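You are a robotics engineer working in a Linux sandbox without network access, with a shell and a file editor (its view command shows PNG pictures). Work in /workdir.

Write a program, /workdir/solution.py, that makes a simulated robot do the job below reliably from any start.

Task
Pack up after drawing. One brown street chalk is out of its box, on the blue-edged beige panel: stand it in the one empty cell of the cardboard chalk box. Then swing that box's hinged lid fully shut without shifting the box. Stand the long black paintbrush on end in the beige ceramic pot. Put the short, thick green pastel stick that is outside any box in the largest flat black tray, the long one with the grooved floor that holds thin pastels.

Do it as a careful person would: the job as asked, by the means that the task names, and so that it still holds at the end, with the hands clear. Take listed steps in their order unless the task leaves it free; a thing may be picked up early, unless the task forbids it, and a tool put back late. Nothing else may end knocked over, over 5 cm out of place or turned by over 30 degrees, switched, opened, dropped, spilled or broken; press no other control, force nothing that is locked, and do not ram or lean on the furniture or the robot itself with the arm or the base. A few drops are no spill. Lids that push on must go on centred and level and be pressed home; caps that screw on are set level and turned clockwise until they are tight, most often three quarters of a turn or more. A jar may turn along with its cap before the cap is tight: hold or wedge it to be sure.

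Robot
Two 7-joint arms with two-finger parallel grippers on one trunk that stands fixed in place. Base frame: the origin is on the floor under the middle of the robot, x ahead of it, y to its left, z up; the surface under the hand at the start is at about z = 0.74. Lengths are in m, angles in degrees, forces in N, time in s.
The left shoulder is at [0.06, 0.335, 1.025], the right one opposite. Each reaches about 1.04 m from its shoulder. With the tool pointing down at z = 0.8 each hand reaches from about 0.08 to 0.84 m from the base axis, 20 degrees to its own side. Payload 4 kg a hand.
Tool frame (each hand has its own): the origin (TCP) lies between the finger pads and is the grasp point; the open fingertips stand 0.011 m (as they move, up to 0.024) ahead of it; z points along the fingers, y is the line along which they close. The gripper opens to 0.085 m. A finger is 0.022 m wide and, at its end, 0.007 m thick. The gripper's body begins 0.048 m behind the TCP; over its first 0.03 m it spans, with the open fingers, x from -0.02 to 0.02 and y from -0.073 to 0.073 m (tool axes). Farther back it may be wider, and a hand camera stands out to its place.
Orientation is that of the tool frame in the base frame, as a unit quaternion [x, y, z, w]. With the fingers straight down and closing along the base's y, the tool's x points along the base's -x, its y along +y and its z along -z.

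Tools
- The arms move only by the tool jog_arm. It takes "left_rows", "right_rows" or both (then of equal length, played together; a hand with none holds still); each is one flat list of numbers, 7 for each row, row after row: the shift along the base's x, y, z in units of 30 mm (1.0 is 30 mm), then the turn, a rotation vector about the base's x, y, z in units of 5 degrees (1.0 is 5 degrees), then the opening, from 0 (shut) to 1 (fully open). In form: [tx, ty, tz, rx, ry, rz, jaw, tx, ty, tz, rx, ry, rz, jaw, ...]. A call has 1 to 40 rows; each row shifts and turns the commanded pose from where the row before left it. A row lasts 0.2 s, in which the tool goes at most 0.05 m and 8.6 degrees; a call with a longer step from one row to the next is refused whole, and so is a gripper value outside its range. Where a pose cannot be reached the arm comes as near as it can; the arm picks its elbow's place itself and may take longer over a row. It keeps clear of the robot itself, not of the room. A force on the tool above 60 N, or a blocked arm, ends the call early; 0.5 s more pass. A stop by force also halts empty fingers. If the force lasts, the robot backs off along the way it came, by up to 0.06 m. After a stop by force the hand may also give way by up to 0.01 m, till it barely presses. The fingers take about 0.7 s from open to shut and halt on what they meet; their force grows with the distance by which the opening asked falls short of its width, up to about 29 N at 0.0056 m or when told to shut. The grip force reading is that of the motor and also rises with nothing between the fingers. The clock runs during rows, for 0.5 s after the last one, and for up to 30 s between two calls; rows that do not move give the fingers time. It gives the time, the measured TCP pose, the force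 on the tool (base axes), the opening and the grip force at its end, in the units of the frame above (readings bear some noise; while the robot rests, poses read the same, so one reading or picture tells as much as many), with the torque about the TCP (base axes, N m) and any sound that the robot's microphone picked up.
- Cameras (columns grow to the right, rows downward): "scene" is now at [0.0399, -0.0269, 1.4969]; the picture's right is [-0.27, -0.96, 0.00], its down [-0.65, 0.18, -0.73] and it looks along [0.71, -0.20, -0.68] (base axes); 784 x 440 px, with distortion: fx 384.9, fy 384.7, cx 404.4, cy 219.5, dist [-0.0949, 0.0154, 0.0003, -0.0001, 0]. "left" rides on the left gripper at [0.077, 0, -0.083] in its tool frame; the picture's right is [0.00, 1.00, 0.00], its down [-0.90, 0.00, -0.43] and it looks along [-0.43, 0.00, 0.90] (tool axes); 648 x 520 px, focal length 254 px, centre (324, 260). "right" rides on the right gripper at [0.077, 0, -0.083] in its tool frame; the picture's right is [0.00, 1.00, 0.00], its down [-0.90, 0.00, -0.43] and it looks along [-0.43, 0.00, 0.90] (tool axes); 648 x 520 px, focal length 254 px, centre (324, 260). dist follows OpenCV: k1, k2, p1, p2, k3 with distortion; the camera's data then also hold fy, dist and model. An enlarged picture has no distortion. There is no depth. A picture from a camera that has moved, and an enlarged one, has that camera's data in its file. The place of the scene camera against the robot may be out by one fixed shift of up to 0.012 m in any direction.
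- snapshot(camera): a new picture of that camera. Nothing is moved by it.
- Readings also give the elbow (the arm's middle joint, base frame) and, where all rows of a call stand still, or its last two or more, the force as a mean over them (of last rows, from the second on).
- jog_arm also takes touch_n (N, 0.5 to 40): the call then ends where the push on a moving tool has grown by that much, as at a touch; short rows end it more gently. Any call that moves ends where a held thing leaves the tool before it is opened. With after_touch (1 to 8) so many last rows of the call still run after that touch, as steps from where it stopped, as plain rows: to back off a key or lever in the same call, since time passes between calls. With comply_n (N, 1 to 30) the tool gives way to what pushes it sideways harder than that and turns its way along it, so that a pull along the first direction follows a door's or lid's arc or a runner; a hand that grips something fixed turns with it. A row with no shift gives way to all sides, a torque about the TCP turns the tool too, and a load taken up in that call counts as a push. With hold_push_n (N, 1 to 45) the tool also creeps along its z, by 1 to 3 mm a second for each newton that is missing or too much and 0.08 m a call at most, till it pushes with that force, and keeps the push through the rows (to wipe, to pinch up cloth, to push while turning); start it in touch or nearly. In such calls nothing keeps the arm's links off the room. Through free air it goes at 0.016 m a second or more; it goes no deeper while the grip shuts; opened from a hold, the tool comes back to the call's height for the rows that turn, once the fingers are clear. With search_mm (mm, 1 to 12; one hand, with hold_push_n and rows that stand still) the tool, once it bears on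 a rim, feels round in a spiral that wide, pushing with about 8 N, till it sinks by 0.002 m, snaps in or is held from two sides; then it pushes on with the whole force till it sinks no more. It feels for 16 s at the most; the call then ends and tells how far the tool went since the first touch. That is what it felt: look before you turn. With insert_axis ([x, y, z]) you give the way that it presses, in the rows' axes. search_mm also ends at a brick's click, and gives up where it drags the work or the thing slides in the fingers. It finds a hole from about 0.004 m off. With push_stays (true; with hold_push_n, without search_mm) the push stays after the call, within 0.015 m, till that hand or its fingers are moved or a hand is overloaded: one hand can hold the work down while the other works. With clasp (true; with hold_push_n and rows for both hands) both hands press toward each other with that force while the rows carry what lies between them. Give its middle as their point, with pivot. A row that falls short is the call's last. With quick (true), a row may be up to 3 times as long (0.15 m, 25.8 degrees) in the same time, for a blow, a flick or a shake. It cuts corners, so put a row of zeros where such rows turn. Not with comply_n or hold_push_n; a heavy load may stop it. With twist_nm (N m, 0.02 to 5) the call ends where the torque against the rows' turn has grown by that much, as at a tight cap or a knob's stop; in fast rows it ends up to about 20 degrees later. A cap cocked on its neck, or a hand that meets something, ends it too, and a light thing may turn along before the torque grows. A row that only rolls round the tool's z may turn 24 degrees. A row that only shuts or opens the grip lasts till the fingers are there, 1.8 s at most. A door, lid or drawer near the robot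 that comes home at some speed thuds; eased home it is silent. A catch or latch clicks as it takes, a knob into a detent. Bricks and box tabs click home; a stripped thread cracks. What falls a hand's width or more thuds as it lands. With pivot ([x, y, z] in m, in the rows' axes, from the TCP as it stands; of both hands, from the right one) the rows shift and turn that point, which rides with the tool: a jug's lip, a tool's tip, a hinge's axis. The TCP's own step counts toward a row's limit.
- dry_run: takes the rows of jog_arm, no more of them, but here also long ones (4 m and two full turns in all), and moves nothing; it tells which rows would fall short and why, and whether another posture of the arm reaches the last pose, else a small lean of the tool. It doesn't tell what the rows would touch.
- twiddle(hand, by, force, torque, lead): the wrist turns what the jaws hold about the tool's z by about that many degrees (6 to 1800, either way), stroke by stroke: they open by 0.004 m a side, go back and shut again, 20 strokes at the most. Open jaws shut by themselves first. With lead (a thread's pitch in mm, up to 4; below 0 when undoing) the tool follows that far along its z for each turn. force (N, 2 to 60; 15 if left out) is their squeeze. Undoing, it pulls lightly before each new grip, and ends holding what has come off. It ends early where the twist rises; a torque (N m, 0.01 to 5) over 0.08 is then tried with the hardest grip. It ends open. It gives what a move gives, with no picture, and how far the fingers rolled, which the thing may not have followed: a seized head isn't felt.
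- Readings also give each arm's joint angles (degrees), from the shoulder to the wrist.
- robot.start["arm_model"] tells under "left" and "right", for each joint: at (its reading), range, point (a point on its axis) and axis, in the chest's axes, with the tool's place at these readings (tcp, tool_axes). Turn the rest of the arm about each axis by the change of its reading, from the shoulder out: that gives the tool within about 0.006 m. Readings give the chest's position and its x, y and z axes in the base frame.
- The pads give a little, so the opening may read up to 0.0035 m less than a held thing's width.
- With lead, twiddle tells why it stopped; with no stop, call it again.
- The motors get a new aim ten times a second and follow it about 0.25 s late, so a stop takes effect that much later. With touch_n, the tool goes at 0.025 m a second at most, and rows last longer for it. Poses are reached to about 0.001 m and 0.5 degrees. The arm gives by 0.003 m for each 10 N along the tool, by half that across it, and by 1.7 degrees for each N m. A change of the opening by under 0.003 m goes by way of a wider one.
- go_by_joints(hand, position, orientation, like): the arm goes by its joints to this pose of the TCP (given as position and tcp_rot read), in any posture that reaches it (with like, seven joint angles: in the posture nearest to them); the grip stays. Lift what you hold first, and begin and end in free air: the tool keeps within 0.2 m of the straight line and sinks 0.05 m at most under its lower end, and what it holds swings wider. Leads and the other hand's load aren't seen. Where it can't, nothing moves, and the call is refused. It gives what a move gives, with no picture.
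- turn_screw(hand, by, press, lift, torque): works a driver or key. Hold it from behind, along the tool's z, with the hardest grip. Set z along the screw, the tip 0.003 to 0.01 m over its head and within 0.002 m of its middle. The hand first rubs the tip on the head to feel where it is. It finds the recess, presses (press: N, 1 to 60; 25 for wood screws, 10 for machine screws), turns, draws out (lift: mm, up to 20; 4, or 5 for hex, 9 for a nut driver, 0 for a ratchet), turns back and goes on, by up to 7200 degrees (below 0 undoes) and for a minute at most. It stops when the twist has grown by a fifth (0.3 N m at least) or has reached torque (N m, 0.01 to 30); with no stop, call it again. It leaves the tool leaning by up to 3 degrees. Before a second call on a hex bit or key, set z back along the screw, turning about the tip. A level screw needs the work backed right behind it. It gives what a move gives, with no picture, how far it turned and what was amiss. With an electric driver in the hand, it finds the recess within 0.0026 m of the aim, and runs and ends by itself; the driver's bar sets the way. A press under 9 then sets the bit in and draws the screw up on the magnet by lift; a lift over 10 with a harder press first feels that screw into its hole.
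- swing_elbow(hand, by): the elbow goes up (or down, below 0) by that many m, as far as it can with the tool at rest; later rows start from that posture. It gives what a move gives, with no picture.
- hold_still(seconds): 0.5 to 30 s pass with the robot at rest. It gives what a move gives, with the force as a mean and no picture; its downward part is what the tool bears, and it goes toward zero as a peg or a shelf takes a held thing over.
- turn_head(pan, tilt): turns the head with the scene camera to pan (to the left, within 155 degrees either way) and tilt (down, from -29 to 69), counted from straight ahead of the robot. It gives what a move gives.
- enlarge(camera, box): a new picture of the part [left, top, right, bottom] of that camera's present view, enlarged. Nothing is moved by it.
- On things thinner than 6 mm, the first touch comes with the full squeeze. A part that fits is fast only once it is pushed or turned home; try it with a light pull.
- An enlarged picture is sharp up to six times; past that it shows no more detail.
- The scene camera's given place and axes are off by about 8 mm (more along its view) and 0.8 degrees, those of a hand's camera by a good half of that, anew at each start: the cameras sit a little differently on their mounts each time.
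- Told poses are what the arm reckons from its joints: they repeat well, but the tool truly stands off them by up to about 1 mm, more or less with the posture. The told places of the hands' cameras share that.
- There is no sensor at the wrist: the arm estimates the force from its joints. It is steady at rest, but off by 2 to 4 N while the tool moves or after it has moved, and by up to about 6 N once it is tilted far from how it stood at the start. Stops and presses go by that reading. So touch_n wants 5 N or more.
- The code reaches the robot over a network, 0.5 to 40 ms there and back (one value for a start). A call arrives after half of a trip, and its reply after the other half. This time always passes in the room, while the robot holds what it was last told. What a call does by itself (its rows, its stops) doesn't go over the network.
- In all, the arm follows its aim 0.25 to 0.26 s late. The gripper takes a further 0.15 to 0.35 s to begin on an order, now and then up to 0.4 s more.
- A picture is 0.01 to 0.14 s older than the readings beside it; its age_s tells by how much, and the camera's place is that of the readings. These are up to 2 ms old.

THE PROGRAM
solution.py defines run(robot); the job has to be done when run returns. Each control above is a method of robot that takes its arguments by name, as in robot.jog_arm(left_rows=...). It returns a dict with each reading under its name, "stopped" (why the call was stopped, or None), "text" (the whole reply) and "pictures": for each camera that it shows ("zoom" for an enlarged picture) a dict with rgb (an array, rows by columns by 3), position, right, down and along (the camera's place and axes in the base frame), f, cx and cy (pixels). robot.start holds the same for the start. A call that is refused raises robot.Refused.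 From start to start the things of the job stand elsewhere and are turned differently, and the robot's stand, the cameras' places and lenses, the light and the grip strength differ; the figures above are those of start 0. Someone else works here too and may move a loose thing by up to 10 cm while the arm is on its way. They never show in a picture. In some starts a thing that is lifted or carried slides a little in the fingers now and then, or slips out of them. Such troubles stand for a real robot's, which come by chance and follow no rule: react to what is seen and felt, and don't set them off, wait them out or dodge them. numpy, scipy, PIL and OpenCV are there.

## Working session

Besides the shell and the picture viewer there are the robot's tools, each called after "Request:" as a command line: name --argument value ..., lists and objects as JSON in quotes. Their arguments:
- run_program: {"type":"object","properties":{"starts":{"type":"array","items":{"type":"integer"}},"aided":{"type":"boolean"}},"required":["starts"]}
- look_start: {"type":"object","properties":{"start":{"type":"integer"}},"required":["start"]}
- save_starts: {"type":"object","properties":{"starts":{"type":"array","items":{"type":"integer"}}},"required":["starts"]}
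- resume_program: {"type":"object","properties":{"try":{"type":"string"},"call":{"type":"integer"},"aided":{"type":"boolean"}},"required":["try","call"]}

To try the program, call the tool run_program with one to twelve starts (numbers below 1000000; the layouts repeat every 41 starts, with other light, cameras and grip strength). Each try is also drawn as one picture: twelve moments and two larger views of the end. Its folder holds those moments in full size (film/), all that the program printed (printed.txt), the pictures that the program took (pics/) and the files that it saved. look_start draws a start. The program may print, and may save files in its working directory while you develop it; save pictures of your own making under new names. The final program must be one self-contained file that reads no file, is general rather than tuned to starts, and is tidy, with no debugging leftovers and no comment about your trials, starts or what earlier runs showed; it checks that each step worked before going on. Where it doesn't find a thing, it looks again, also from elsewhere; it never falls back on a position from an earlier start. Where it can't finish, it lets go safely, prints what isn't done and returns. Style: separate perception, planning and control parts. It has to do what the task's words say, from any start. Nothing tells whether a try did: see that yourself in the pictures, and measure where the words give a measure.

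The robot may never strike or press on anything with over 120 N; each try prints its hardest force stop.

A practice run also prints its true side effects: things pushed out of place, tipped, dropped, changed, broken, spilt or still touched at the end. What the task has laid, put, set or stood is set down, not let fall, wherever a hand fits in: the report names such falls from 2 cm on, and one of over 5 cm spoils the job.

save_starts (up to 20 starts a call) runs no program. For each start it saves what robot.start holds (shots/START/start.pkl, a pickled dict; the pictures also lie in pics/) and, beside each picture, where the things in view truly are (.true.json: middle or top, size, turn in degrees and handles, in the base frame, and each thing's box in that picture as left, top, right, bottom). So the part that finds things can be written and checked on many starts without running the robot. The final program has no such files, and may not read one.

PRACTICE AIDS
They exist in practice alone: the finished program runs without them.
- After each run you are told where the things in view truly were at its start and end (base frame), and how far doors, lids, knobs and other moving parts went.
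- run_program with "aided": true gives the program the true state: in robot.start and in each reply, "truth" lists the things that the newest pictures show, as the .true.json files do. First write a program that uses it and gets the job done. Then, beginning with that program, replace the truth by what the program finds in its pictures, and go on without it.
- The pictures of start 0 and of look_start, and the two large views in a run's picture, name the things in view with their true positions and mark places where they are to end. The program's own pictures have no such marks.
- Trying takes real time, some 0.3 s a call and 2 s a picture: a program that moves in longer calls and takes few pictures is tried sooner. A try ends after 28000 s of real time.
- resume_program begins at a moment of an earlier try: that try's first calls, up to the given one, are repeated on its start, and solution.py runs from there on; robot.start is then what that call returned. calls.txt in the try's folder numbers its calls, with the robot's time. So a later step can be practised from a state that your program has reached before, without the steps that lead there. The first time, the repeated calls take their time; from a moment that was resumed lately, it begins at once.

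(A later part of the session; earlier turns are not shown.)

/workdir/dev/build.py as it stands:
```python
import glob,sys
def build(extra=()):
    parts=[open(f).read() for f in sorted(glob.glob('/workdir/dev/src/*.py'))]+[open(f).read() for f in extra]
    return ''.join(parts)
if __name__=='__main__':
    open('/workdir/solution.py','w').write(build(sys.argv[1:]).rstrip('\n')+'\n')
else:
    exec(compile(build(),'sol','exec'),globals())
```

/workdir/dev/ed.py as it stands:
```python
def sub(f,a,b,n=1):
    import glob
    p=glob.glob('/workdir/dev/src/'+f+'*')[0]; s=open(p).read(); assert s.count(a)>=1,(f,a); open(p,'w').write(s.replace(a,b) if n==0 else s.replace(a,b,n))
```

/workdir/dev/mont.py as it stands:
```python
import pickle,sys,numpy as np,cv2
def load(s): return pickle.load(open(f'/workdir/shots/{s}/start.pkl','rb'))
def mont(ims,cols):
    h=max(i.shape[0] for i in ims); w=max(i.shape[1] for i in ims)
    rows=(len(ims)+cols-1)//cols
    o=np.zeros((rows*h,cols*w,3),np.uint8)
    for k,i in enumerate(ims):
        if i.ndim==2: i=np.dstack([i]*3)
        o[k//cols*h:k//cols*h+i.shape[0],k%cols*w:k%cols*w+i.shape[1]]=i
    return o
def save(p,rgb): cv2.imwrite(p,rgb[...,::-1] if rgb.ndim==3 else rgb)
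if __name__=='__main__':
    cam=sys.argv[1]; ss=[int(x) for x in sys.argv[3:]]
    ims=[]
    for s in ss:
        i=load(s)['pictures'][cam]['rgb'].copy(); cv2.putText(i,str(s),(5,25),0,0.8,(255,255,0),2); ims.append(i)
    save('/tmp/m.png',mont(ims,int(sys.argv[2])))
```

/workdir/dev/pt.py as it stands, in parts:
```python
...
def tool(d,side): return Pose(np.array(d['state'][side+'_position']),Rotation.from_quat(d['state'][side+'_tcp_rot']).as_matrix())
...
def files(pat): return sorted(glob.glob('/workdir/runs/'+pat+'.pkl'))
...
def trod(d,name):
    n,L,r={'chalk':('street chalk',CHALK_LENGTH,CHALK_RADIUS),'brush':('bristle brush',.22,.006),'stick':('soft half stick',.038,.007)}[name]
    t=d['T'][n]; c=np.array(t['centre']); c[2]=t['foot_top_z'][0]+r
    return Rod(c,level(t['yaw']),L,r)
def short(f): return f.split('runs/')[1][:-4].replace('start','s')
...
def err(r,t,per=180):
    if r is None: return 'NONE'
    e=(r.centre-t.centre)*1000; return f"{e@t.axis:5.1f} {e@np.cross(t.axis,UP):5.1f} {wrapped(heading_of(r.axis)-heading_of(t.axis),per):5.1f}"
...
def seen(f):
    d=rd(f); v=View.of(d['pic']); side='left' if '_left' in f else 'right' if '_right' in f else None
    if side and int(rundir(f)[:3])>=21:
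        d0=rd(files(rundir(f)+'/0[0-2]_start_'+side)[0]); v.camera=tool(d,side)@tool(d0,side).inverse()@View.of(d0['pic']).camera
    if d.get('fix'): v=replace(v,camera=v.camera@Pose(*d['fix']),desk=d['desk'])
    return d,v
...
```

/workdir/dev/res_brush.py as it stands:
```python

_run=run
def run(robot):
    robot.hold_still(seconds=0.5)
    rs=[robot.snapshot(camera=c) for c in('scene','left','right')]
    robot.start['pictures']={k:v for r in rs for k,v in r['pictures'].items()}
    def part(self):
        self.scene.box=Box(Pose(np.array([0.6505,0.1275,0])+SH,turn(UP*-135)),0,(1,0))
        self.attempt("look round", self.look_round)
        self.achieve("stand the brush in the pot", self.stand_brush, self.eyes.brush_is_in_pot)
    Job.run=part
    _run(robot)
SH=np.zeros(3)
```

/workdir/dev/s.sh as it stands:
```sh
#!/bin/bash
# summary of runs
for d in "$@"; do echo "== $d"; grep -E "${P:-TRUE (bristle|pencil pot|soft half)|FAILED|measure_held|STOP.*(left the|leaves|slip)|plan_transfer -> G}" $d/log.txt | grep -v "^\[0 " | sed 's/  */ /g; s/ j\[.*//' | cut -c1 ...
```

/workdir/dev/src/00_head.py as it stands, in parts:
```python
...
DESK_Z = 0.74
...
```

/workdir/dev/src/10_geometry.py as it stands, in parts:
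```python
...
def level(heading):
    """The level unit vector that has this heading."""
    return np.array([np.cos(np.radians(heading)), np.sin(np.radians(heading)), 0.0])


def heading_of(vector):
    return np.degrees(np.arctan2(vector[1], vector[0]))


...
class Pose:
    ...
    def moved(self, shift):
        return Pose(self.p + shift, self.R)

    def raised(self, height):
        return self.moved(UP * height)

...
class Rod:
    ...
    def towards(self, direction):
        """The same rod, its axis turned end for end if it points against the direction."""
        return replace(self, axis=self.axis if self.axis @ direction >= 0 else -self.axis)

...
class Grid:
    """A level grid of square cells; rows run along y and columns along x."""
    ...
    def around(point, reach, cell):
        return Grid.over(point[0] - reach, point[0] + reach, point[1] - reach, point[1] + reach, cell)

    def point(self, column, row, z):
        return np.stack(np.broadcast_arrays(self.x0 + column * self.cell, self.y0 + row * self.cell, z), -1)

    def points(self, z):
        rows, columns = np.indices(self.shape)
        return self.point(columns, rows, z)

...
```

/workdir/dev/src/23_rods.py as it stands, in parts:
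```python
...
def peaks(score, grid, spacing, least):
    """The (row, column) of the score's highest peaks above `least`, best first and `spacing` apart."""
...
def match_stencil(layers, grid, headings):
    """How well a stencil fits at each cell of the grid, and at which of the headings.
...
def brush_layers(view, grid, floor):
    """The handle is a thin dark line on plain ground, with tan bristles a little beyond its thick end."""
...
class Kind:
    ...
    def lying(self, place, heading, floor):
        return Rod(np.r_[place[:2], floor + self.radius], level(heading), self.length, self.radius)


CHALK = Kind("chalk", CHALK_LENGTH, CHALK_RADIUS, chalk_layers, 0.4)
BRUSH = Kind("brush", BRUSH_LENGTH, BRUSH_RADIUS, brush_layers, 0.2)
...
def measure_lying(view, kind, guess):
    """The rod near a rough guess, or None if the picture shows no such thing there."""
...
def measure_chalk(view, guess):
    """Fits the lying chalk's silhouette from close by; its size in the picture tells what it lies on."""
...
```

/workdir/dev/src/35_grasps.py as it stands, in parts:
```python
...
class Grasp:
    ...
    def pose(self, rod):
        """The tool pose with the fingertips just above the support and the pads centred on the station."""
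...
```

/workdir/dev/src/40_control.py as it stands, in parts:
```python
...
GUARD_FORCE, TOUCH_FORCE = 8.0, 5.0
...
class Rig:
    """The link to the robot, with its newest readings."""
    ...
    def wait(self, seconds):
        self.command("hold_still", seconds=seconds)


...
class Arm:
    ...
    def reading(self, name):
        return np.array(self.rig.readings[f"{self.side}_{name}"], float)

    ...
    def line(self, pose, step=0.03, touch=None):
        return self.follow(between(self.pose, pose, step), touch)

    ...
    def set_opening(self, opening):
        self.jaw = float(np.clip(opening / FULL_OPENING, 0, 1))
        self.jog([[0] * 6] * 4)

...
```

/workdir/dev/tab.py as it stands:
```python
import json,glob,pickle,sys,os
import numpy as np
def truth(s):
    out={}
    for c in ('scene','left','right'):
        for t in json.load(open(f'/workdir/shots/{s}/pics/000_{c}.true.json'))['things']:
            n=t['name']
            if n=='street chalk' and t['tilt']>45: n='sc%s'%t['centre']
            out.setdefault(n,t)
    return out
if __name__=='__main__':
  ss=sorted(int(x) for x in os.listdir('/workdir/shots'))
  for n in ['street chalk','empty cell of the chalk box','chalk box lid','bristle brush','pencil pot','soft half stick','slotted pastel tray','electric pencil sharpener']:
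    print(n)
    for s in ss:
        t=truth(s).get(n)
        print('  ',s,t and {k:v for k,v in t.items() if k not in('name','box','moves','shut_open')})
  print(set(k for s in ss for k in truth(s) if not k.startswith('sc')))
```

```bash
cd /workdir/runs; cut -c1-170 022_start10/log.txt | grep -v "^\[34[0-9] c[0-9] " | head -50; ls 022_start10 | head -40; cat ../dev/pk.py
```

```text
[350 c3 p5]  survey -> None 
[350 c5 p7]    pot_near -> [ 0.977 -0.144  0.835] 
[350 c5 p7]   seek_pot -> [ 0.977 -0.144  0.835] 
[350 c7 p9]    measure_lying -> None 
[350 c8 p10]    measure_lying -> Rod([ 0.7543 -0.0955  0.746 ] h-121.2 t0.0) 
[350 c8 p10]   seek_rod -> Rod([ 0.7543 -0.0955  0.746 ] h-121.2 t0.0) cpu5
[365 c13 p10]    TRUE sanding paddle [0.659, -0.037, 0.743] -132.0 0 
[365 c13 p10]    TRUE chalk box [0.651, 0.127, 0.777] -135.0 0 
[365 c13 p10]    TRUE electric pencil sharpener [0.601, -0.297, 0.801] -135.0 0 
[365 c13 p10]    TRUE shavings tray [0.592, -0.288, 0.765] -135.0 0 
[365 c13 p10]    TRUE water bowl [0.799, -0.155, 0.771] -135.0 0 
[365 c13 p10]    TRUE eraser [0.873, -0.046, 0.746] -65.0 0 
[365 c13 p11]    fit_camera_to_fingers -> (V, 0.887) 
[365 c13 p11]   calibrate -> True 
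[373 c18 p11]     TRUE hard pastel [0.883, -0.372, 0.751] -45.0 0 
[373 c18 p11]     TRUE square pastel [1.093, -0.195, 0.757] -44.0 0 
[373 c18 p12]    pot_near -> [ 0.981 -0.136  0.835] 
[373 c19 p13]    pot_near -> [ 0.976 -0.144  0.835] 
[373 c19 p13]   measure_pot -> None 
[373 c19 p13]   plan_transfer -> None 
[373 c19 p13]   plan_transfer -> Grasp(180,70,True,-0.090) j[ 18.  46.   2.  39. -15.  80.  42.] goal[0.5074 0.1032 0.768 ] cpu4
[387 c25 p13]    TRUE sanded pastel panel [0.947, 0.135, 0.744] -135.0 0 
[387 c25 p13]    TRUE blunt pastel pencil [1.047, 0.035, 0.749] -135.0 0 
[387 c25 p14]    measure_lying -> Rod([ 0.7544 -0.0921  0.746 ] h-122.5 t0.0) 
[387 c25 p14]   look_at_rod -> Rod([ 0.7544 -0.0921  0.746 ] h-122.5 t0.0) 
[391 c28 p14]    TRUE pencil tray [1.063, 0.019, 0.748] -135.0 0 
[391 c28 p15]    measure_lying -> None 
[391 c28 p15]    measure_lying -> None 
[391 c28 p15]    look_at_rod FAILED the brush is no longer where it was seen
[391 c28 p15]   stand_brush FAILED the brush is no longer where it was seen
[399 c31 p16]  survey -> None 
[399 c32 p17]   black_in_pot -> 0.000 
[399 c32 p17]  brush_is_in_pot -> False 
[399 c34 p19]    pot_near -> [ 0.982 -0.136  0.835] 
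[399 c34 p19]   seek_pot -> [ 0.982 -0.136  0.835] 
[399 c36 p21]    measure_lying -> None 
[399 c37 p22]    measure_lying -> None 
[399 c38 p23]    measure_lying -> Rod([ 0.7595 -0.0878  0.746 ] h-121.9 t0.0) 
[399 c38 p23]   seek_rod -> Rod([ 0.7595 -0.0878  0.746 ] h-121.9 t0.0) cpu6
[415 c43 p24]    pot_near -> [ 0.981 -0.136  0.835] 
[415 c44 p25]    pot_near -> [ 0.982 -0.136  0.835] 
[415 c44 p25]   measure_pot -> None 
[415 c44 p25]   plan_transfer -> None 
[415 c44 p25]   plan_transfer -> Grasp(180,60,True,-0.100) j[ 23.  49.  23.  39. -40.  75.  52.] goal[0.4786 0.1118 0.768 ] 
[427 c50 p26]    measure_lying -> None 
[427 c50 p26]    measure_lying -> None 
[427 c50 p26]    measure_lying -> None 
[427 c50 p26]    look_at_rod FAILED the brush is no longer where it was seen
[427 c50 p26]   stand_brush FAILED the brush is no longer where it was seen
[436 c53 p27]  survey -> None 
00_start_scene.pkl
01_start_left.pkl
02_start_right.pkl
03_start_scene.pkl
04_survey_scene.pkl
05_seek_pot_scene.pkl
06_pot_near_sceneZ.pkl
07_seek_rod_scene.pkl
08_seek_rod_sceneZ.pkl
09_seek_rod_sceneZ.pkl
10_calibrate_right.pkl
11_pot_near_rightZ.pkl
12_pot_near_sceneZ.pkl
13_look_at_rod_right.pkl
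14_look_at_rod_right.pkl
15_survey_scene.pkl
16_brush_is_in_pot_sceneZ.pkl
17_seek_pot_scene.pkl
18_pot_near_sceneZ.pkl
19_seek_rod_scene.pkl
20_seek_rod_sceneZ.pkl
21_seek_rod_sceneZ.pkl
22_seek_rod_sceneZ.pkl
23_pot_near_rightZ.pkl
24_pot_near_sceneZ.pkl
25_look_at_rod_right.pkl
26_survey_scene.pkl
27_brush_is_in_pot_sceneZ.pkl
28_seek_pot_scene.pkl
29_pot_near_sceneZ.pkl
30_seek_rod_scene.pkl
31_seek_rod_sceneZ.pkl
32_seek_rod_sceneZ.pkl
33_pot_near_rightZ.pkl
34_pot_near_sceneZ.pkl
35_look_at_rod_right.pkl
36_survey_scene.pkl
37_brush_is_in_pot_sceneZ.pkl
38_seek_pot_scene.pkl
39_pot_near_sceneZ.pkl
import pickle,sys,glob,cv2,numpy as np
def rd(p):
    d=pickle.load(open(p,'rb')); d['pic']['rgb']=np.ascontiguousarray(cv2.imdecode(d['pic'].pop('png'),1)[...,::-1]); return d
if __name__=='__main__':
    sys.path.insert(0,'/workdir/dev'); from mont import mont
    cols,W=int(sys.argv[1]),int(sys.argv[2]); ims=[]
    for p in sys.argv[3:]:
        i=rd(p)['pic']['rgb'][...,::-1]; k=W/i.shape[1]
        i=cv2.resize(i,None,fx=k,fy=k,interpolation=cv2.INTER_AREA if k<1 else cv2.INTER_CUBIC); cv2.putText(i,'/'.join(p.split('/')[-2:])[:-4],(4,14),0,0.5,(0,255,255),1); ims.append(i)
    cv2.imwrite('/tmp/m.png',mont(ims,cols))
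```

```bash
cd /workdir/runs/022_start10; python3 ../../dev/pk.py 2 640 13_* 14_* 25_* 15_*; cat ../../dev/pt.py
```

```text
import sys,glob,time; sys.path.insert(0,'/workdir/dev')
import build as B; build=B; globals().update({k:v for k,v in vars(build).items() if not k.startswith('__')})
from pk import rd; from mont import mont,save
np.set_printoptions(suppress=True,precision=4,linewidth=200)
def tbox(d):
    e=d['T']['empty cell of the chalk box']; b=Box(Pose(np.zeros(3),turn(UP*e['yaw'])),d['T']['chalk box lid']['now'],(1,0))
    c=np.array(e['top']); nom=np.array([0.6412,0.1780,0])+np.round(d['sh']/0.0177)*0.01768*[1,1,0]
    if np.linalg.norm((c-nom)[:2])<0.0012: c=nom
    b.pose.p=(c-b.cell_point(0))*[1,1,0]; return b
def tool(d,side): return Pose(np.array(d['state'][side+'_position']),Rotation.from_quat(d['state'][side+'_tcp_rot']).as_matrix())
def dots(im,pix,col,k=1,r=1.2):
    for u,v in pix:
        if abs(u)<5000 and abs(v)<5000: cv2.circle(im,(int(round(((u+.5)*k-.5)*16)),int(round(((v+.5)*k-.5)*16))),int(r*16),col,-1,cv2.LINE_AA,4)
def big(v,k): return cv2.resize(v.rgb,None,fx=k,fy=k,interpolation=cv2.INTER_CUBIC)
def files(pat): return sorted(glob.glob('/workdir/runs/'+pat+'.pkl'))
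from tab import truth
from mont import load
def shot(s,cam='scene'):
    st=load(s); T=truth(s); sh=np.array(T['chalk box lid']['pivot'])-[0.691,0.0865,0.816]; sh[2]=0
    return dict(pic=st['pictures'][cam],T=T,now=T,sh=sh,state=st)
def trod(d,name):
    n,L,r={'chalk':('street chalk',CHALK_LENGTH,CHALK_RADIUS),'brush':('bristle brush',.22,.006),'stick':('soft half stick',.038,.007)}[name]
    t=d['T'][n]; c=np.array(t['centre']); c[2]=t['foot_top_z'][0]+r
    return Rod(c,level(t['yaw']),L,r)
def short(f): return f.split('runs/')[1][:-4].replace('start','s')
PD=DESK_GRID.points(DESK_Z)[::5,::5].reshape(-1,3)
def off_box(view,box,grid,z):
    pts=np.vstack([box.corners(0.004),box.corners(0.004)*[1,1,0]+UP*DESK_Z,box.lid_point(np.array([-.078,.078]),LID_LENGTH,box.lid_angle)])
    hull=cv2.convexHull(view.project(pts).astype(np.float32)); m=np.ones(view.rgb.shape[:2],np.uint8); cv2.fillConvexPoly(m,np.rint(hull).astype(np.int32),0)
    return view.sample(grid.points(z),m)>0
def err(r,t,per=180):
    if r is None: return 'NONE'
    e=(r.centre-t.centre)*1000; return f"{e@t.axis:5.1f} {e@np.cross(t.axis,UP):5.1f} {wrapped(heading_of(r.axis)-heading_of(t.axis),per):5.1f}"
def rundir(f): return f.split('runs/')[1].split('/')[0]
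_dc={}
def prep(f):
    """view with desk colour and finger calibration from the run's other pictures"""
    d=rd(f); v=View.of(d['pic']); cam='left' if '_left' in f else 'right' if '_right' in f else 'scene'; k=(rundir(f),cam)
    if k not in _dc:
        d0=rd(files(k[0]+f'/0[0-2]_start_{cam}')[0] if cam!='scene' else files(k[0]+'/04_sur*')[0]); v0=View.of(d0['pic']); fix=Pose(np.zeros(3),np.eye(3))
        if cam=='scene': desk=desk_colour(v0,PD)
        else:
            desk=desk_colour(v0,(Grid.over(.45,.75,-.15,.15,.01).points(.74)+d0['sh']*[1,1,0]).reshape(-1,3))
            w,share=fit_camera_to_fingers(v0,tool(d0,cam))
            if cam=='left':
                d1=rd(files(k[0]+'/10_rod*')[0]); v0=View.of(d1['pic']); w,share=fit_camera_to_fingers(v0,tool(d1,cam))
            fix=v0.camera.inverse()@w.camera; print(k,'share',round(share,2),(fix.p*1000).round(1))
        _dc[k]=desk,fix
    v.desk=_dc[k][0]; v.camera=v.camera@_dc[k][1]; return d,v
_fx={}
def reg(f):
    d,v=prep(f); k=rundir(f)
    if k not in _fx:
        d0,v0=prep(files(k+'/04_sur*')[0]); b=find_open_box(v0,Grid.around([0.65,0.13],0.2,0.002)); v2,b2,sh=fit_box(v0,b,SCENE_CAMERA_SPREAD)
        _fx[k]=v0.camera.inverse()@tbox(d0).pose@b2.pose.inverse()@v2.camera
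    return d,replace(v,camera=v.camera@_fx[k])
def seen(f):
    d=rd(f); v=View.of(d['pic']); side='left' if '_left' in f else 'right' if '_right' in f else None
    if side and int(rundir(f)[:3])>=21:
        d0=rd(files(rundir(f)+'/0[0-2]_start_'+side)[0]); v.camera=tool(d,side)@tool(d0,side).inverse()@View.of(d0['pic']).camera
    if d.get('fix'): v=replace(v,camera=v.camera@Pose(*d['fix']),desk=d['desk'])
    return d,v
def chains(s=0):
    st=load(s); chest=Pose(np.array(st['chest position']),np.array(st['chest axes']).T)
    return [Chain(st['arm_model'][h],chest) for h in('left','right')]
```

View /tmp/m.png

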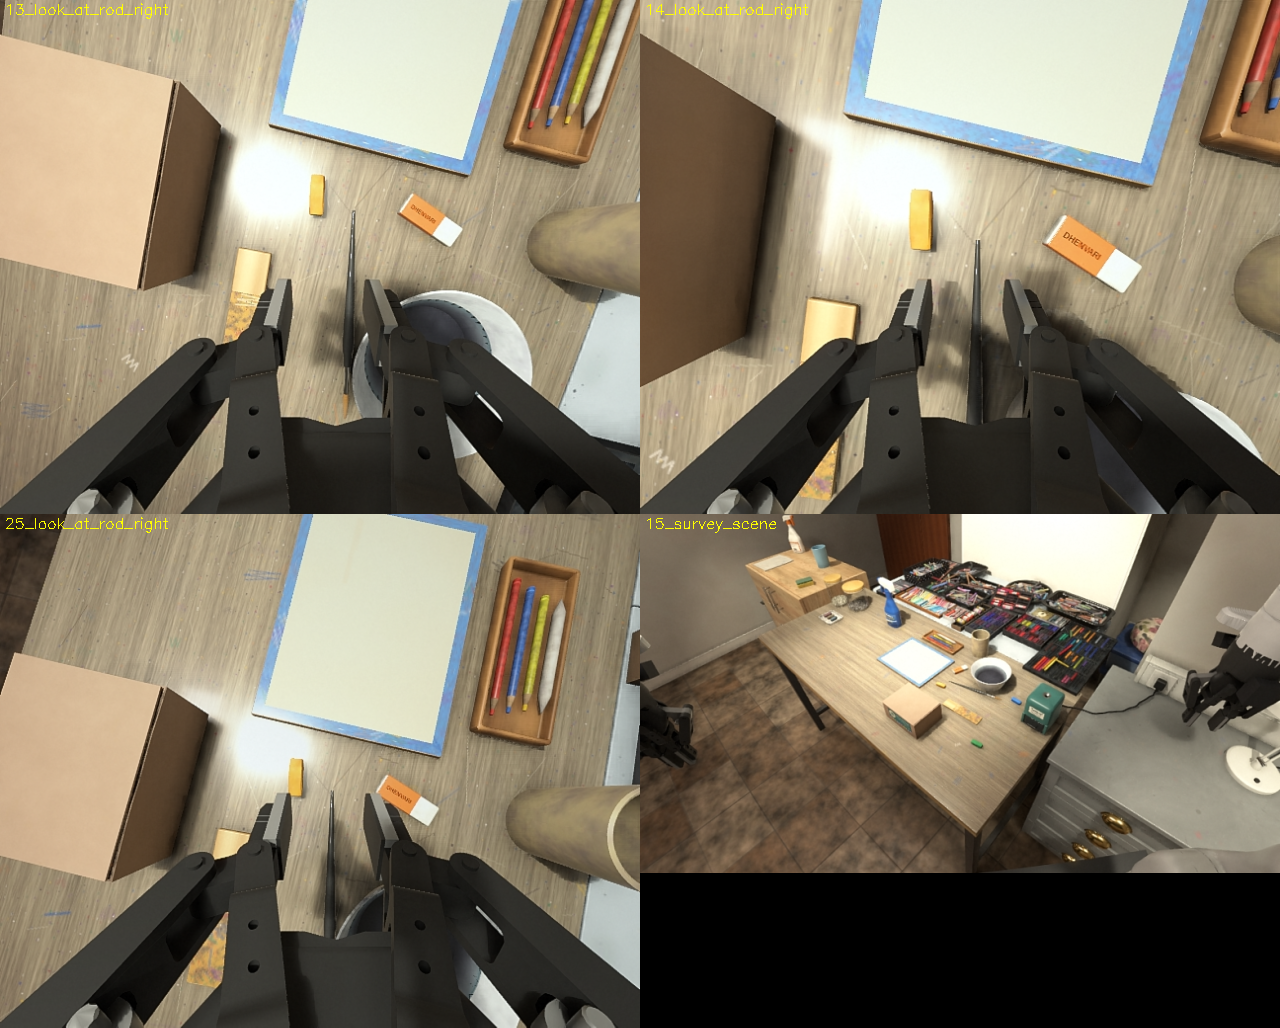

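```bash
cd /workdir/dev; python3 - <<'E'
from ed import sub
sub('23','''def measure_lying(view, kind, guess):
    """The rod near a rough guess, or None if the picture shows no such thing there."""
    floor = guess.foot_z
    grid = Grid.around(guess.centre, 0.8 * kind.length + 0.02, 0.0004 + kind.length / 300)
    headings = heading_of(guess.axis) + np.linspace(-1, 1, 11) * kind.heading_step
    score, headings = match_stencil(kind.layers(view, grid, floor), grid, np.r_[headings, headings + 180] if kind is BRUSH else headings)
    for row, column in peaks(score, grid, kind.length, kind.least_score):
        return kind.lying(grid.point(column, row, floor), headings[row, column], floor)
    return None
''','''def measure_lying(view, kind, guess, within=np.inf):
    """The rod near a rough guess, or None if the picture shows no such thing there."""
    floor = guess.foot_z
    grid = Grid.around(guess.centre, 0.8 * kind.length + 0.02, 0.0004 + kind.length / 300)
    headings = heading_of(guess.axis) + np.linspace(-1, 1, 11) * kind.heading_step
    if kind is BRUSH:
        headings = np.r_[headings, headings + 180]
    score, headings = match_stencil(kind.layers(view, grid, floor), grid, headings)
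    near = np.linalg.norm(grid.points(guess.centre[2]) - guess.centre, axis=-1) < within
    for row, column in peaks(score * near, grid, kind.length, kind.least_score):
        return kind.lying(grid.point(column, row, floor), headings[row, column], floor)
    return None


def measure_half_hidden_brush(view, guess):
    """The brush from its handle alone or from its bristles alone, if that end is still about where it was."""
    ends = (replace(BRUSH, layers=lambda *place, end=end: [brush_layers(*place)[end]], least_score=0.35) for end in (0, -1))
    return next(filter(None, (measure_lying(view, end, guess, 0.012) for end in ends)), None)
''')
sub('45','''        rod = next(filter(None, (measure_lying(view, kind, other) for other in others)), None)
    if rod and kind is CHALK:
        rod = measure_chalk(view, rod) or rod
    return rod if rod is None or kind is BRUSH else rod.towards(guess.axis)
''','''        rod = next(filter(None, (measure_lying(view, kind, other) for other in others)), None)
    if kind is BRUSH:
        return rod or measure_half_hidden_brush(view, guess)
    if rod and kind is CHALK:
        rod = measure_chalk(view, rod) or rod
    return rod and rod.towards(guess.axis)
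''')
E
cat > t1.py <<'E'
from pt import *
fs=files('022_start10/*look_at_rod_right')+files('021_start1[01]/*look_at_rod_right')+files('021_start1[01]/*straddle_right')
for f in fs:
    d,v=seen(f); t=trod(d,'brush')
    if np.linalg.norm(t.centre-tool(d,'right').p)>0.2 or d['T']['bristle brush']['centre'][2]>0.75: continue
    o=[]
    for off in (0.005,0.05):
        g=replace(t,centre=t.centre+off*level(20),axis=level(heading_of(t.axis)+1))
        grid=Grid.around(g.centre,0.196,0.00113); L=brush_layers(v,grid,DESK_Z); hs=heading_of(g.axis)+np.linspace(-1,1,11)*BRUSH.heading_step
        near=np.linalg.norm(grid.points(g.centre[2])-g.centre,axis=-1)<0.012
        o.append([round(float((match_stencil([l],grid,hs)[0]*near).max()),2) for l in L]); o.append(err(measure_half_hidden_brush(v,g),t,360))
    print(short(f),o)
E
python3 t1.py
```

```text
022_s10/13_look_at_rod_right [[0.7, 0.67, 0.68], ' -2.6   1.4  -0.9', [0.0, 0.34, 0.02], 'NONE']
022_s10/14_look_at_rod_right [[0.57, 0.0, 0.06], '-15.7  -2.2   1.6', [0.13, 0.27, 0.0], 'NONE']
022_s10/25_look_at_rod_right [[0.73, 0.59, 0.0], ' -0.9  -2.4   1.0', [0.19, 0.17, 0.0], 'NONE']
022_s10/35_look_at_rod_right [[0.77, 0.73, 0.0], ' -0.9  -2.4   1.0', [0.27, 0.31, 0.0], 'NONE']
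022_s10/45_look_at_rod_right [[0.71, 0.71, 0.69], ' -2.2  -4.3   2.3', [0.0, 0.17, 0.02], 'NONE']
022_s10/46_look_at_rod_right [[0.72, 0.55, 0.67], ' -1.6  -3.3   1.6', [0.0, 0.31, 0.12], 'NONE']
022_s10/47_look_at_rod_right [[0.66, 0.0, 0.05], ' -3.5   2.0  -1.5', [0.04, 0.15, 0.01], 'NONE']
021_s10/35_look_at_rod_right [[0.86, 0.94, 0.92], '  4.2   0.5   0.4', [0.06, 0.03, 0.02], 'NONE']
021_s10/36_look_at_rod_right [[0.88, 0.94, 0.93], '  6.5   1.4  -0.3', [0.04, 0.17, 0.08], 'NONE']
021_s10/53_look_at_rod_right [[0.87, 0.94, 0.94], '  5.0  -0.2   1.0', [0.05, 0.04, 0.05], 'NONE']
021_s10/54_look_at_rod_right [[0.45, 0.09, 0.93], ' -1.6   0.8   2.3', [0.0, 0.04, 0.03], 'NONE']
021_s11/37_look_at_rod_right [[0.82, 0.9, 0.93], '  2.7  -0.3  -0.3', [0.15, 0.06, 0.01], 'NONE']
021_s11/38_look_at_rod_right [[0.73, 0.81, 0.93], '  6.6  -2.8   1.0', [0.27, 0.32, 0.02], 'NONE']
021_s10/37_straddle_right [[0.86, 0.89, 0.93], '  7.5  -0.9   1.0', [0.06, 0.15, 0.15], 'NONE']
021_s11/39_straddle_right [[0.48, 0.52, 0.89], '  7.4  -2.0   0.4', [0.04, 0.14, 0.03], 'NONE']
```

```bash
cd /workdir/dev; python3 - <<'E'
from ed import sub
sub('23','''def measure_half_hidden_brush(view, guess):
    """The brush from its handle alone or from its bristles alone, if that end is still about where it was."""
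    ends = (replace(BRUSH, layers=lambda *place, end=end: [brush_layers(*place)[end]], least_score=0.35) for end in (0, -1))
    return next(filter(None, (measure_lying(view, end, guess, 0.012) for end in ends)), None)
''','''def brush_end_shows(view, brush):
    """Whether the handle or the bristles are seen where they should be; the hand may hide the rest."""
    ends = (replace(BRUSH, layers=lambda *place, end=end: [brush_layers(*place)[end]], least_score=0.35) for end in (0, -1))
    return any(measure_lying(view, end, brush, 0.012) for end in ends)
''')
sub('45','''        return rod or measure_half_hidden_brush(view, guess)
''','''        return rod or (guess if brush_end_shows(view, guess) else None)
''')
E
python3 build.py spy.py res_brush.py
```

```text
(no output)
```

Request:
resume_program --try "021_start10" --call 160 --aided true

```text
start 10: the program ran to its end; ended at 476 s after 72 calls; force stops 0; side effects: none; picture: runs/023_start10/film.png
truly, at the start (base frame, m): street chalk middle [0.969, 0.212, 0.761], turned -135.0 degrees; empty cell of the chalk box top [0.641, 0.178, 0.743], turned -135.0 degrees; chalk box lid middle [0.7, 0.078, 0.875], turned to 101.0 degrees (shut 0.0, open 112.0); bristle brush middle [0.679, -0.099, 0.746], turned -132.0 degrees; pencil pot middle [0.979, -0.137, 0.788], turned -174.0 degrees; soft half stick middle [0.52, -0.073, 0.747], turned -129.0 degrees; slotted pastel tray top [0.938, -0.541, 0.752], turned -135.0 degrees; street chalk middle [0.579, 0.116, 0.778], turned -149.0 degrees; street chalk middle [0.6, 0.137, 0.778], turned -149.0 degrees; street chalk middle [0.599, 0.096, 0.778], turned -149.0 degrees; street chalk middle [0.621, 0.157, 0.778], turned -149.0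 degrees; street chalk middle [0.62, 0.117, 0.778], turned -149.0 degrees; street chalk middle [0.641, 0.137, 0.778], turned -149.0 degrees; street chalk middle [0.619, 0.076, 0.778], turned -149.0 degrees; street chalk middle [0.64, 0.097, 0.779], turned -149.0 degrees; street chalk middle [0.661, 0.158, 0.778], turned -149.0 degrees
truly, at the end (base frame, m): chalk box lid middle [0.649, 0.129, 0.816], turned to -0.0 degrees (shut 0.0, open 112.0); bristle brush middle [1.007, -0.133, 0.839], turned 15.0 degrees; pencil pot middle [0.979, -0.137, 0.788], turned -174.0 degrees; soft half stick middle [0.52, -0.073, 0.747], turned -129.0 degrees; slotted pastel tray top [0.938, -0.541, 0.752], turned -135.0 degrees
truly, parts that move: chalk box lid turns from 0 (shut) to 112 (open) degrees: 101 at the start, -0 to 101 on the way, -0 at the end
stand the brush in the pot: the right hand fell short by 0.008 m and 1 degrees
robot time 475.7 calls 68 pictures 25
```

```bash
cd /workdir/runs; cut -c1-170 023_start10/log.txt | sed -n '22,200p' | grep -vE "TRUE (sand|blunt|pencil tray|eraser|hard|square)"
```

```text
[375 c19 p13]    pot_near -> [ 0.98  -0.136  0.835] 
[375 c20 p14]    pot_near -> [ 0.976 -0.144  0.835] 
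[375 c20 p14]   measure_pot -> None 
[375 c20 p14]   plan_transfer -> None 
[375 c20 p14]   plan_transfer -> Grasp(180,70,True,-0.075) j[ 17.  47.   2.  39. -15.  80.  43.] goal[0.4992 0.0906 0.768 ] cpu5
[390 c26 p15]    measure_lying -> Rod([ 0.7555 -0.0898  0.746 ] h-122.5 t0.0) 
[390 c26 p15]   look_at_rod -> Rod([ 0.7555 -0.0898  0.746 ] h-122.5 t0.0) 
[394 c29 p16]    measure_lying -> None 
[394 c29 p16]    measure_lying -> None 
[394 c29 p16]    measure_lying -> Rod([ 0.759  -0.0897  0.746 ] h-121.2 t0.0) 
[394 c29 p16]   look_at_rod -> Rod([ 0.7555 -0.0898  0.746 ] h-122.5 t0.0) 
[399 c30 p16]    guarded False miss [ 0.4  0.  -0. ] at [ 0.7947 -0.0289  0.768 ] w 0.0256
[400 c32 p17]    measure_lying -> None 
[400 c32 p17]   straddle -> True 
[404 c34 p17]   pick_up -> None 
[410 c36 p17]     guarded False miss [ 0.2 -0.2  0.2] at [0.4994 0.0904 0.7762] w 0.0056
[412 c37 p17]     STOP stopped in row 10 (right hand): the force on the tool changed by as much as was asked; the commanded pose now 
[412 c37 p17]     guarded True miss [ 0.7 -0.1  7.6] at [0.4999 0.0905 0.7676] w 0.0056
[412 c37 p17]    lower -> None 
[415 c39 p17]   set_down -> Rod([0.4598 0.0297 0.7462] h-122.9 t0.2) 
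[416 c41 p17]    TRUE bristle brush [0.459, 0.03, 0.746] -124.0 18 
[416 c41 p18]    measure_lying -> None 
[416 c41 p18]    measure_lying -> None 
[416 c41 p18]    measure_lying -> Rod([0.4576 0.0332 0.746 ] h-126.0 t0.0) 
[416 c41 p18]   look_at_rod -> Rod([0.4598 0.0297 0.746 ] h-122.9 t0.0) cpu3
[416 c41 p18]   plan_transfer -> Grasp(180,70,False,0.025) j[  -9.   34.  -76.   90. -142.  -63.  -14.] goal[ 0.9774 -0.1366  0.9946] 
[434 c47 p19]    measure_lying -> Rod([0.4576 0.0287 0.746 ] h-124.2 t0.0) 
[434 c47 p19]   look_at_rod -> Rod([0.4576 0.0287 0.746 ] h-124.2 t0.0) 
[437 c50 p20]    measure_lying -> Rod([0.4588 0.0299 0.746 ] h-124.2 t0.0) 
[437 c50 p20]   look_at_rod -> Rod([0.4588 0.0299 0.746 ] h-124.2 t0.0) 
[440 c51 p20]    guarded False miss [-0.7  0.2 -0.6] at [0.4425 0.007  0.7674] w 0.0379
[441 c53 p21]    measure_lying -> Rod([0.46   0.0322 0.746 ] h-124.2 t0.0) 
[441 c53 p21]   straddle -> True 
[445 c55 p21]   pick_up -> None 
[454 c58 p21]    TRUE bristle brush [0.993, -0.132, 0.963] 14.0 82 tool[-20.    0.2  29.8] dip28.2 w0.0124
[454 c58 p21]    TRUE large blending stump [1.081, 0.001, 0.75] -135.0 0 
[454 c58 p21]    TRUE wrapped pastel [1.203, -0.072, 0.761] -108.0 55 
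[454 c58 p22]    measure_held_brush -> Held([-0.0186 -0.0001  0.0305] pitch21.9 yaw0.2) 
[454 c59 p23]    pot_near -> [ 0.981 -0.136  0.835] 
[454 c59 p23]   brush_at_pot -> True 
[460 c61 p23]    guarded False miss [-0.7  1.3 -0.9] at [ 0.9916 -0.1323  0.8923] w 0.0124
[463 c62 p23]    guarded False miss [1.5 0.5 7.6] at [ 0.9938 -0.1331  0.8848] w 0.0124
[463 c62 p23]   lower -> None 
[467 c64 p23]   stand_brush FAILED the right hand fell short by 0.008 m and 1 degrees
[476 c67 p23]   TRUE bristle brush [1.007, -0.133, 0.839] 15.0 60 
[476 c67 p24]  survey -> None 
[476 c68 p25]   black_in_pot -> 0.155 
[476 c68 p25]  brush_is_in_pot -> True 
[476 c68 p25]  END {'pot': array([ 0.982, -0.14 ,  0.835]), 'bowl': array([ 0.802, -0.152,  0.8  ]), 'sharpener': array([ 0.6081, -0.2954,  0.862 ]), 'tray_spot': None, '
```

```bash
cd /workdir/runs; tail -14 023_start10/calls.txt; ls 023_start10/film | head -20; grep -hE "guarded.* 0\.012[0-9]$" 021_start*/log.txt 018*/log.txt | cut -c1-120
```

```text
219 444.9 s jog_arm
220 453.5 s jog_arm
221 454.5 s hold_still
222 454.6 s enlarge
223 454.8 s enlarge
224 455.6 s jog_arm
225 460.4 s jog_arm
226 463.1 s jog_arm
227 465.2 s jog_arm
228 466.9 s jog_arm
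229 468.4 s jog_arm
230 475.7 s go_by_joints
231 475.8 s snapshot
232 476.4 s enlarge
00_348s.png
01_348s.png
02_349s.png
03_350s.png
04_351s.png
05_352s.png
06_372s.png
07_393s.png
08_414s.png
09_460s.png
10_476s.png
11_476s.png
[276 c130 p44]    guarded False miss [-0.7  0.  -0.7] at [ 0.6596 -0.1196  0.7745] w 0.0124
[278 c131 p44]    guarded True miss [0.3 0.3 7.6] at [ 0.6606 -0.1193  0.7668] w 0.0124
[276 c131 p42]    guarded False miss [-1.6  1.3 -0.8] at [ 0.9695 -0.2872  0.892 ] w 0.0124
[278 c132 p42]    guarded True miss [0.4 1.2 6.9] at [ 0.9715 -0.2873  0.8837] w 0.0124
[266 c127 p41]    guarded False miss [-0.6  0.4  0.1] at [ 0.9435 -0.3053  0.885 ] w 0.0124
[268 c128 p41]    guarded True miss [ 1.1 -0.1  8.3] at [ 0.9452 -0.3058  0.8772] w 0.0124
[264 c130 p42]    guarded False miss [-0.7 -0.4 -0.5] at [ 1.0064 -0.299   0.8847] w 0.0125
[266 c131 p42]    guarded True miss [ 0.4 -0.4  8. ] at [ 1.0075 -0.299   0.8772] w 0.0125
[276 c125 p41]    guarded False miss [-0.8  1.  -1.5] at [ 0.9953 -0.244   0.8838] w 0.0125
[278 c126 p41]    guarded False miss [1.8 0.2 7.7] at [ 0.9979 -0.2448  0.877 ] w 0.0125
[274 c124 p41]    guarded False miss [ 1.1 -0.7 -0.7] at [ 0.9676 -0.2882  0.8847] w 0.0125
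[277 c125 p41]    guarded True miss [0.9 0.1 8.3] at [ 0.9674 -0.2874  0.8777] w 0.0125
[254 c113 p43]    guarded False miss [0.2 0.2 0.4] at [ 0.9983 -0.1259  0.8929] w 0.0124
[256 c114 p43]    guarded True miss [-0.4  0.6  6.7] at [ 0.9977 -0.1255  0.8832] w 0.0124
[266 c121 p43]    guarded False miss [-0.5 -0.6  0.3] at [ 0.9658 -0.2309  0.8935] w 0.0125
[269 c122 p43]    guarded True miss [0.3 0.3 8.2] at [ 0.9666 -0.23    0.8854] w 0.0125
[270 c122 p43]    guarded False miss [-0.3 -0.8 -0.9] at [ 0.9824 -0.2109  0.8922] w 0.0123
[273 c123 p43]    guarded True miss [ 0.7 -0.4 11. ] at [ 0.9834 -0.2105  0.8881] w 0.0123
[252 c109 p40]    guarded False miss [0.2 0.7 1.6] at [ 0.9881 -0.1282  0.8947] w 0.0124
[255 c110 p40]    guarded True miss [ 0.5 -0.7  8. ] at [ 0.9884 -0.1296  0.8851] w 0.0124
[251 c107 p40]    guarded False miss [0.6 0.9 0.4] at [ 1.001  -0.2427  0.8899] w 0.0125
[254 c108 p40]    guarded False miss [-0.6 -0.7  3.8] at [ 0.9998 -0.2443  0.8773] w 0.0125
[236 c106 p39]    guarded False miss [-1.2 -0.6  0. ] at [ 0.9731 -0.2208  0.8945] w 0.0125
[239 c107 p39]    guarded False miss [1.3 0.5 5.6] at [ 0.9756 -0.2197  0.8841] w 0.0125
```

```bash
cd /workdir/dev; cat > exp3.py <<'E'

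def run(robot):
    rig=Rig(robot); arm=rig.right; arm.jaw=0.0
    np.set_printoptions(suppress=True, precision=4, linewidth=220)
    def show(tag): print(tag,arm.pose.p,arm.reading('ft_force'),arm.reading('ft_torque'),arm.joints,rig.readings['stopped'])
    show('start'); rig.wait(0.5); show('rest')
    print(arm.line(arm.pose.raised(-0.015),0.0015,TOUCH_FORCE)); show('low'); print(rig.readings['text'][:700])
    rig.wait(1); show('rest')
    arm.set_opening(arm.width+0.012); show('open')
    goal=arm.pose.moved(-0.08 * arm.pose.R[:, 2]); print(goal.p)
    try: arm.line(goal, 0.015)
    except Failed as e: print(e)
    show('back'); print(rig.readings['text'][:700])
E
python3 build.py exp3.py
```

```text
(no output)
```

Request:
resume_program --try "023_start10" --call 225 --aided true

```text
start 10: the program ran to its end; ended at 457 s after 5 calls; force stops 0; side effects: none; picture: runs/024_start10/film.png
truly, at the start (base frame, m): street chalk middle [0.969, 0.212, 0.761], turned -135.0 degrees; empty cell of the chalk box top [0.641, 0.178, 0.743], turned -135.0 degrees; chalk box lid middle [0.7, 0.078, 0.875], turned to 101.0 degrees (shut 0.0, open 112.0); bristle brush middle [0.679, -0.099, 0.746], turned -132.0 degrees; pencil pot middle [0.979, -0.137, 0.788], turned -174.0 degrees; soft half stick middle [0.52, -0.073, 0.747], turned -129.0 degrees; slotted pastel tray top [0.938, -0.541, 0.752], turned -135.0 degrees; street chalk middle [0.579, 0.116, 0.778], turned -149.0 degrees; street chalk middle [0.6, 0.137, 0.778], turned -149.0 degrees; street chalk middle [0.599, 0.096, 0.778], turned -149.0 degrees; street chalk middle [0.621, 0.157, 0.778], turned -149.0 degrees; street chalk middle [0.62, 0.117, 0.778], turned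 -149.0 degrees; street chalk middle [0.641, 0.137, 0.778], turned -149.0 degrees; street chalk middle [0.619, 0.076, 0.778], turned -149.0 degrees; street chalk middle [0.64, 0.097, 0.779], turned -149.0 degrees; street chalk middle [0.661, 0.158, 0.778], turned -149.0 degrees
truly, at the end (base frame, m): chalk box lid middle [0.649, 0.129, 0.816], turned to -0.0 degrees (shut 0.0, open 112.0); bristle brush middle [0.453, 0.029, 0.746], turned -127.0 degrees; pencil pot middle [0.979, -0.137, 0.788], turned -174.0 degrees; soft half stick middle [0.52, -0.073, 0.747], turned -129.0 degrees; sanding paddle middle [0.659, -0.037, 0.743], turned -132.0 degrees; chalk box middle [0.651, 0.127, 0.777], turned -135.0 degrees; electric pencil sharpener middle [0.601, -0.297, 0.801], turned -135.0 degrees; shavings tray middle [0.592, -0.288, 0.765], turned -135.0 degrees; soft half stick middle [0.791, 0.033, 0.747], turned -125.0 degrees; water bowl middle [0.799, -0.155, 0.771], turned -135.0 degrees
truly, parts that move: chalk box lid turns from 0 (shut) to 112 (open) degrees: 101 at the start, -0 to 101 on the way, -0 at the end
start [0.4487 0.0068 0.7782] [-0.1  0.6 -0.8] [-0.02 -0.06 -0.04] [   9.3   49.   -42.4  110.1 -112.3  -25.8  -41.4] stopped in row 7 (right hand): the force on the tool changed by as much as was asked; the commanded pose now lies on the row's line, as far along as the tool got
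rest [0.4487 0.0067 0.7783] [ 0.   0.2 -1.7] [0.09 0.   0.  ] [   9.3   49.   -42.4  110.2 -112.2  -25.7  -41.5] None
True
low [0.4489 0.0068 0.7781] [-0.4  1.3 -1.4] [-0.07  0.06  0.  ] [   9.3   49.   -42.4  110.1 -112.3  -25.7  -41.4] stopped in row 4 (right hand): the force on the tool changed by as much as was asked; the commanded pose now lies on the row's line, as far along as the tool got
t: 452.0
left_position: [0.27, 0.4197, 1.1503]
left_tcp_rot: [0.985, 0.171, 0.0, 0.0]
left_ft_force: [1.2, 0.1, -0.6]
left_ft_torque: [0.1, -0.03, -0.05]
left_width: 0.012
left_grip_force: 0.0
left_joint angles: [-15.5, -11.9, 5.8, 97.7, 1.2, 94.2, 1.5]
left_elbow: [-0.025, 0.312, 1.4372]
right_position: [0.4489, 0.0068, 0.7781]
right_tcp_rot: [-0.461, 0.873, 0.079, 0.138]
right_ft_force: [-0.4, 1.3, -1.4]
right_ft_torque: [-0.07, 0.06, 0.0]
right_width: 0.0
right_grip_force: 35.8
right_joint angles: [9.3, 49.0, -42.4, 110.1, -112.3, -25.7, -41.4]
right_elbow: [0.372, -0.286, 1.3041]
right joints allow a turn about the tool's z of: [190.0, -220.0]
chest position: [0.0001, -0.0001, 1.0248]
ch
rest [0.4489 0.0068 0.7781] [-0.3  1.3 -1.7] [-0.03 -0.03 -0.02] [   9.4   49.   -42.4  110.1 -112.3  -25.7  -41.4] None
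open [0.4488 0.0068 0.7787] [-0.3  0.9  0.1] [-0.01  0.08 -0.03] [   9.2   49.   -42.5  110.1 -112.4  -25.8  -41.3] None
[ 0.4353 -0.0146  0.8546]
back [ 0.4348 -0.0148  0.8541] [-0.3  0.7 -1.4] [ 0.02  0.09 -0.01] [  -0.2   41.6  -54.7  111.6 -124.3  -34.   -31. ] None
t: 457.1
left_position: [0.27, 0.4197, 1.1502]
left_tcp_rot: [0.985, 0.171, 0.0, 0.0]
left_ft_force: [0.6, 0.2, -0.4]
left_ft_torque: [0.0, -0.1, -0.03]
left_width: 0.012
left_grip_force: 0.0
left_joint angles: [-15.5, -11.9, 5.8, 97.7, 1.2, 94.2, 1.5]
left_elbow: [-0.024, 0.3119, 1.437]
right_position: [0.4348, -0.0148, 0.8541]
right_tcp_rot: [-0.46, 0.874, 0.079, 0.139]
right_ft_force: [-0.3, 0.7, -1.4]
right_ft_torque: [0.02, 0.09, -0.01]
right_width: 0.012
right_grip_force: 0.0
right_joint angles: [-0.2, 41.6, -54.7, 111.6, -124.3, -34.0, -31.0]
right_elbow: [0.335, -0.339, 1.343]
right joints allow a turn about the tool's z of: [190.0, -220.0]
chest position: [0.0001, -0.0001, 1.0248]
c
```

```bash
cd /workdir/runs; grep -l "guarded False miss \[1.8 0.2 7.7\]" 021*/log.txt; sed -n 122,130p 021_start7/calls.txt;  sed -n 122,130p 021_start9/calls.txt
```

```text
021_start7/log.txt
122 269.6 s enlarge
123 270.0 s enlarge
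124 270.9 s jog_arm
125 275.7 s jog_arm
126 278.2 s jog_arm
127 280.4 s jog_arm
128 282.2 s jog_arm
129 283.7 s jog_arm
130 290.1 s go_by_joints
122 268.8 s enlarge
123 269.7 s jog_arm
124 274.5 s jog_arm
125 276.9 s jog_arm
126 278.6 s jog_arm
127 280.4 s jog_arm
128 282.1 s jog_arm
129 288.4 s go_by_joints
130 288.4 s snapshot
```

Request:
resume_program --try "021_start7" --call 125 --aided true

```text
start 7: the program ran to its end; ended at 285 s after 5 calls; force stops 0; side effects: none; picture: runs/025_start7/film.png
truly, at the start (base frame, m): street chalk middle [0.969, 0.212, 0.761], turned -135.0 degrees; empty cell of the chalk box top [0.641, 0.178, 0.743], turned -135.0 degrees; chalk box lid middle [0.7, 0.078, 0.875], turned to 101.0 degrees (shut 0.0, open 112.0); bristle brush middle [0.679, -0.099, 0.746], turned -132.0 degrees; pencil pot middle [0.984, -0.246, 0.788], turned 40.0 degrees; soft half stick middle [0.56, -0.192, 0.747], turned -67.0 degrees; electric pencil sharpener middle [0.601, -0.297, 0.801], turned -135.0 degrees; street chalk middle [0.579, 0.116, 0.778], turned -149.0 degrees; street chalk middle [0.6, 0.137, 0.778], turned -149.0 degrees; street chalk middle [0.599, 0.096, 0.778], turned -149.0 degrees; street chalk middle [0.621, 0.157, 0.778], turned -149.0 degrees; street chalk middle [0.62, 0.117, 0.778], turned -149.0 degrees; street chalk middle [0.619, 0.076, 0.778], turned -149.0 degrees; street chalk middle [0.641, 0.137, 0.778], turned -149.0 degrees; shavings tray middle [0.592, -0.288, 0.765], turned -135.0 degrees; street chalk middle [0.64, 0.097, 0.779], turned -149.0 degrees
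truly, at the end (base frame, m): street chalk middle [0.641, 0.177, 0.778], turned -85.0 degrees; empty cell of the chalk box top [0.641, 0.178, 0.743], turned -135.0 degrees; chalk box lid middle [0.649, 0.129, 0.816], turned to -0.0 degrees (shut 0.0, open 112.0); bristle brush middle [1.013, -0.242, 0.853], turned 10.0 degrees; pencil pot middle [0.984, -0.246, 0.788], turned 40.0 degrees; soft half stick middle [0.56, -0.192, 0.747], turned -67.0 degrees; hard pastel middle [0.883, -0.372, 0.751], turned -45.0 degrees; hard pastel middle [0.875, -0.379, 0.751], turned -45.0 degrees; water bowl middle [0.799, -0.155, 0.771], turned -135.0 degrees; hard pastel middle [0.866, -0.387, 0.751], turned -45.0 degrees; hard pastel middle [0.874, -0.408, 0.757], turned 132.0 degrees; square pastel middle [1.038, -0.375, 0.757], turned -45.0 degrees; square pastel middle [1.055, -0.358, 0.757], turned -44.0 degrees; square pastel middle [1.022, -0.392, 0.757], turned -45.0 degrees; hard pastel middle [0.864, -0.414, 0.756], turned 133.0 degrees; square pastel middle [1.072, -0.342, 0.757], turned -45.0 degrees
truly, parts that move: chalk box lid turns from 0 (shut) to 112 (open) degrees: 101 at the start, -0 to 101 on the way, -0 at the end; fixative spray trigger turns from 0 (shut) to 20 (open) degrees: -0 at the start, -0 to -0 on the way, -0 at the end
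start [ 0.9951 -0.244   0.8838] [ 3.5  0.8 -2.7] [-0.48 -0.3   0.25] [ 15.6  70.2  27.4  55.1  40.8 -15.  -63.7] None
rest [ 0.9955 -0.2443  0.8846] [ 4.8  0.1 -2. ] [-0.42 -0.1   0.34] [ 15.6  70.1  27.3  55.1  40.9 -15.  -63.7] None
False
low [ 0.9966 -0.244   0.8767] [ 1.9 -0.7  2.5] [-0.5  -0.53  0.26] [ 16.3  71.5  29.5  54.9  37.5 -16.3 -62.4] None
t: 279.5
left_position: [0.2699, 0.4201, 1.1497]
left_tcp_rot: [0.984, 0.175, 0.001, 0.002]
left_ft_force: [2.0, -2.7, -0.7]
left_ft_torque: [0.51, 0.29, 0.09]
left_width: 0.0119
left_grip_force: 0.0
left_joint angles: [-16.6, -11.9, 5.4, 97.8, 0.8, 94.0, 1.7]
left_elbow: [-0.024, 0.3111, 1.4371]
right_position: [0.9966, -0.244, 0.8767]
right_tcp_rot: [0.832, 0.04, 0.552, -0.025]
right_ft_force: [1.9, -0.7, 2.5]
right_ft_torque: [-0.5, -0.53, 0.26]
right_width: 0.0125
right_grip_force: 33.5
right_joint angles: [16.3, 71.5, 29.5, 54.9, 37.5, -16.3, -62.4]
right_elbow: [0.4462, -0.2231, 1.1552]
right joints allow a turn about the tool's z of: [350.0, -350.0]
chest position: [-0.0003, 0.0002, 1
rest [ 0.9966 -0.2436  0.8767] [ 1.2 -0.3  2.6] [-0.51 -0.6   0.29] [ 16.4  71.5  29.5  54.9  37.5 -16.3 -62.4] None
open [ 0.9968 -0.2431  0.8771] [ 2.9  2.1 -1.9] [-0.59 -0.23  0.07] [ 16.5  71.5  29.6  55.   37.3 -16.3 -62.1] None
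[ 0.9234 -0.2501  0.9082]
the right hand fell short by 0.009 m and 1 degrees
back [ 0.9219 -0.2516  0.8999] [ 5.1  1.  -3.1] [-0.47 -0.12  0.1 ] [ 23.7  62.9  37.   77.4  28.3 -27.9 -55.2] None
t: 284.9
left_position: [0.2702, 0.42, 1.1497]
left_tcp_rot: [0.984, 0.175, 0.001, 0.002]
left_ft_force: [-1.8, -4.5, -0.6]
left_ft_torque: [0.65, -0.16, 0.2]
left_width: 0.0119
left_grip_force: 0.0
left_joint angles: [-16.6, -11.9, 5.4, 97.8, 0.8, 94.0, 1.7]
left_elbow: [-0.024, 0.3111, 1.4371]
right_position: [0.9219, -0.2516, 0.8999]
right_tcp_rot: [0.835, 0.042, 0.548, -0.024]
right_ft_force: [5.1, 1.0, -3.1]
right_ft_torque: [-0.47, -0.12, 0.1]
right_width: 0.0251
right_grip_force: 0.0
right_joint angles: [23.7, 62.9, 37.0, 77.4, 28.3, -27.9, -55.2]
right_elbow: [0.407, -0.185, 1.213]
right joints allow a turn about the tool's z of: [350.0, -350.0]
chest position: [-0.0001, 0.0002, 1.02
```

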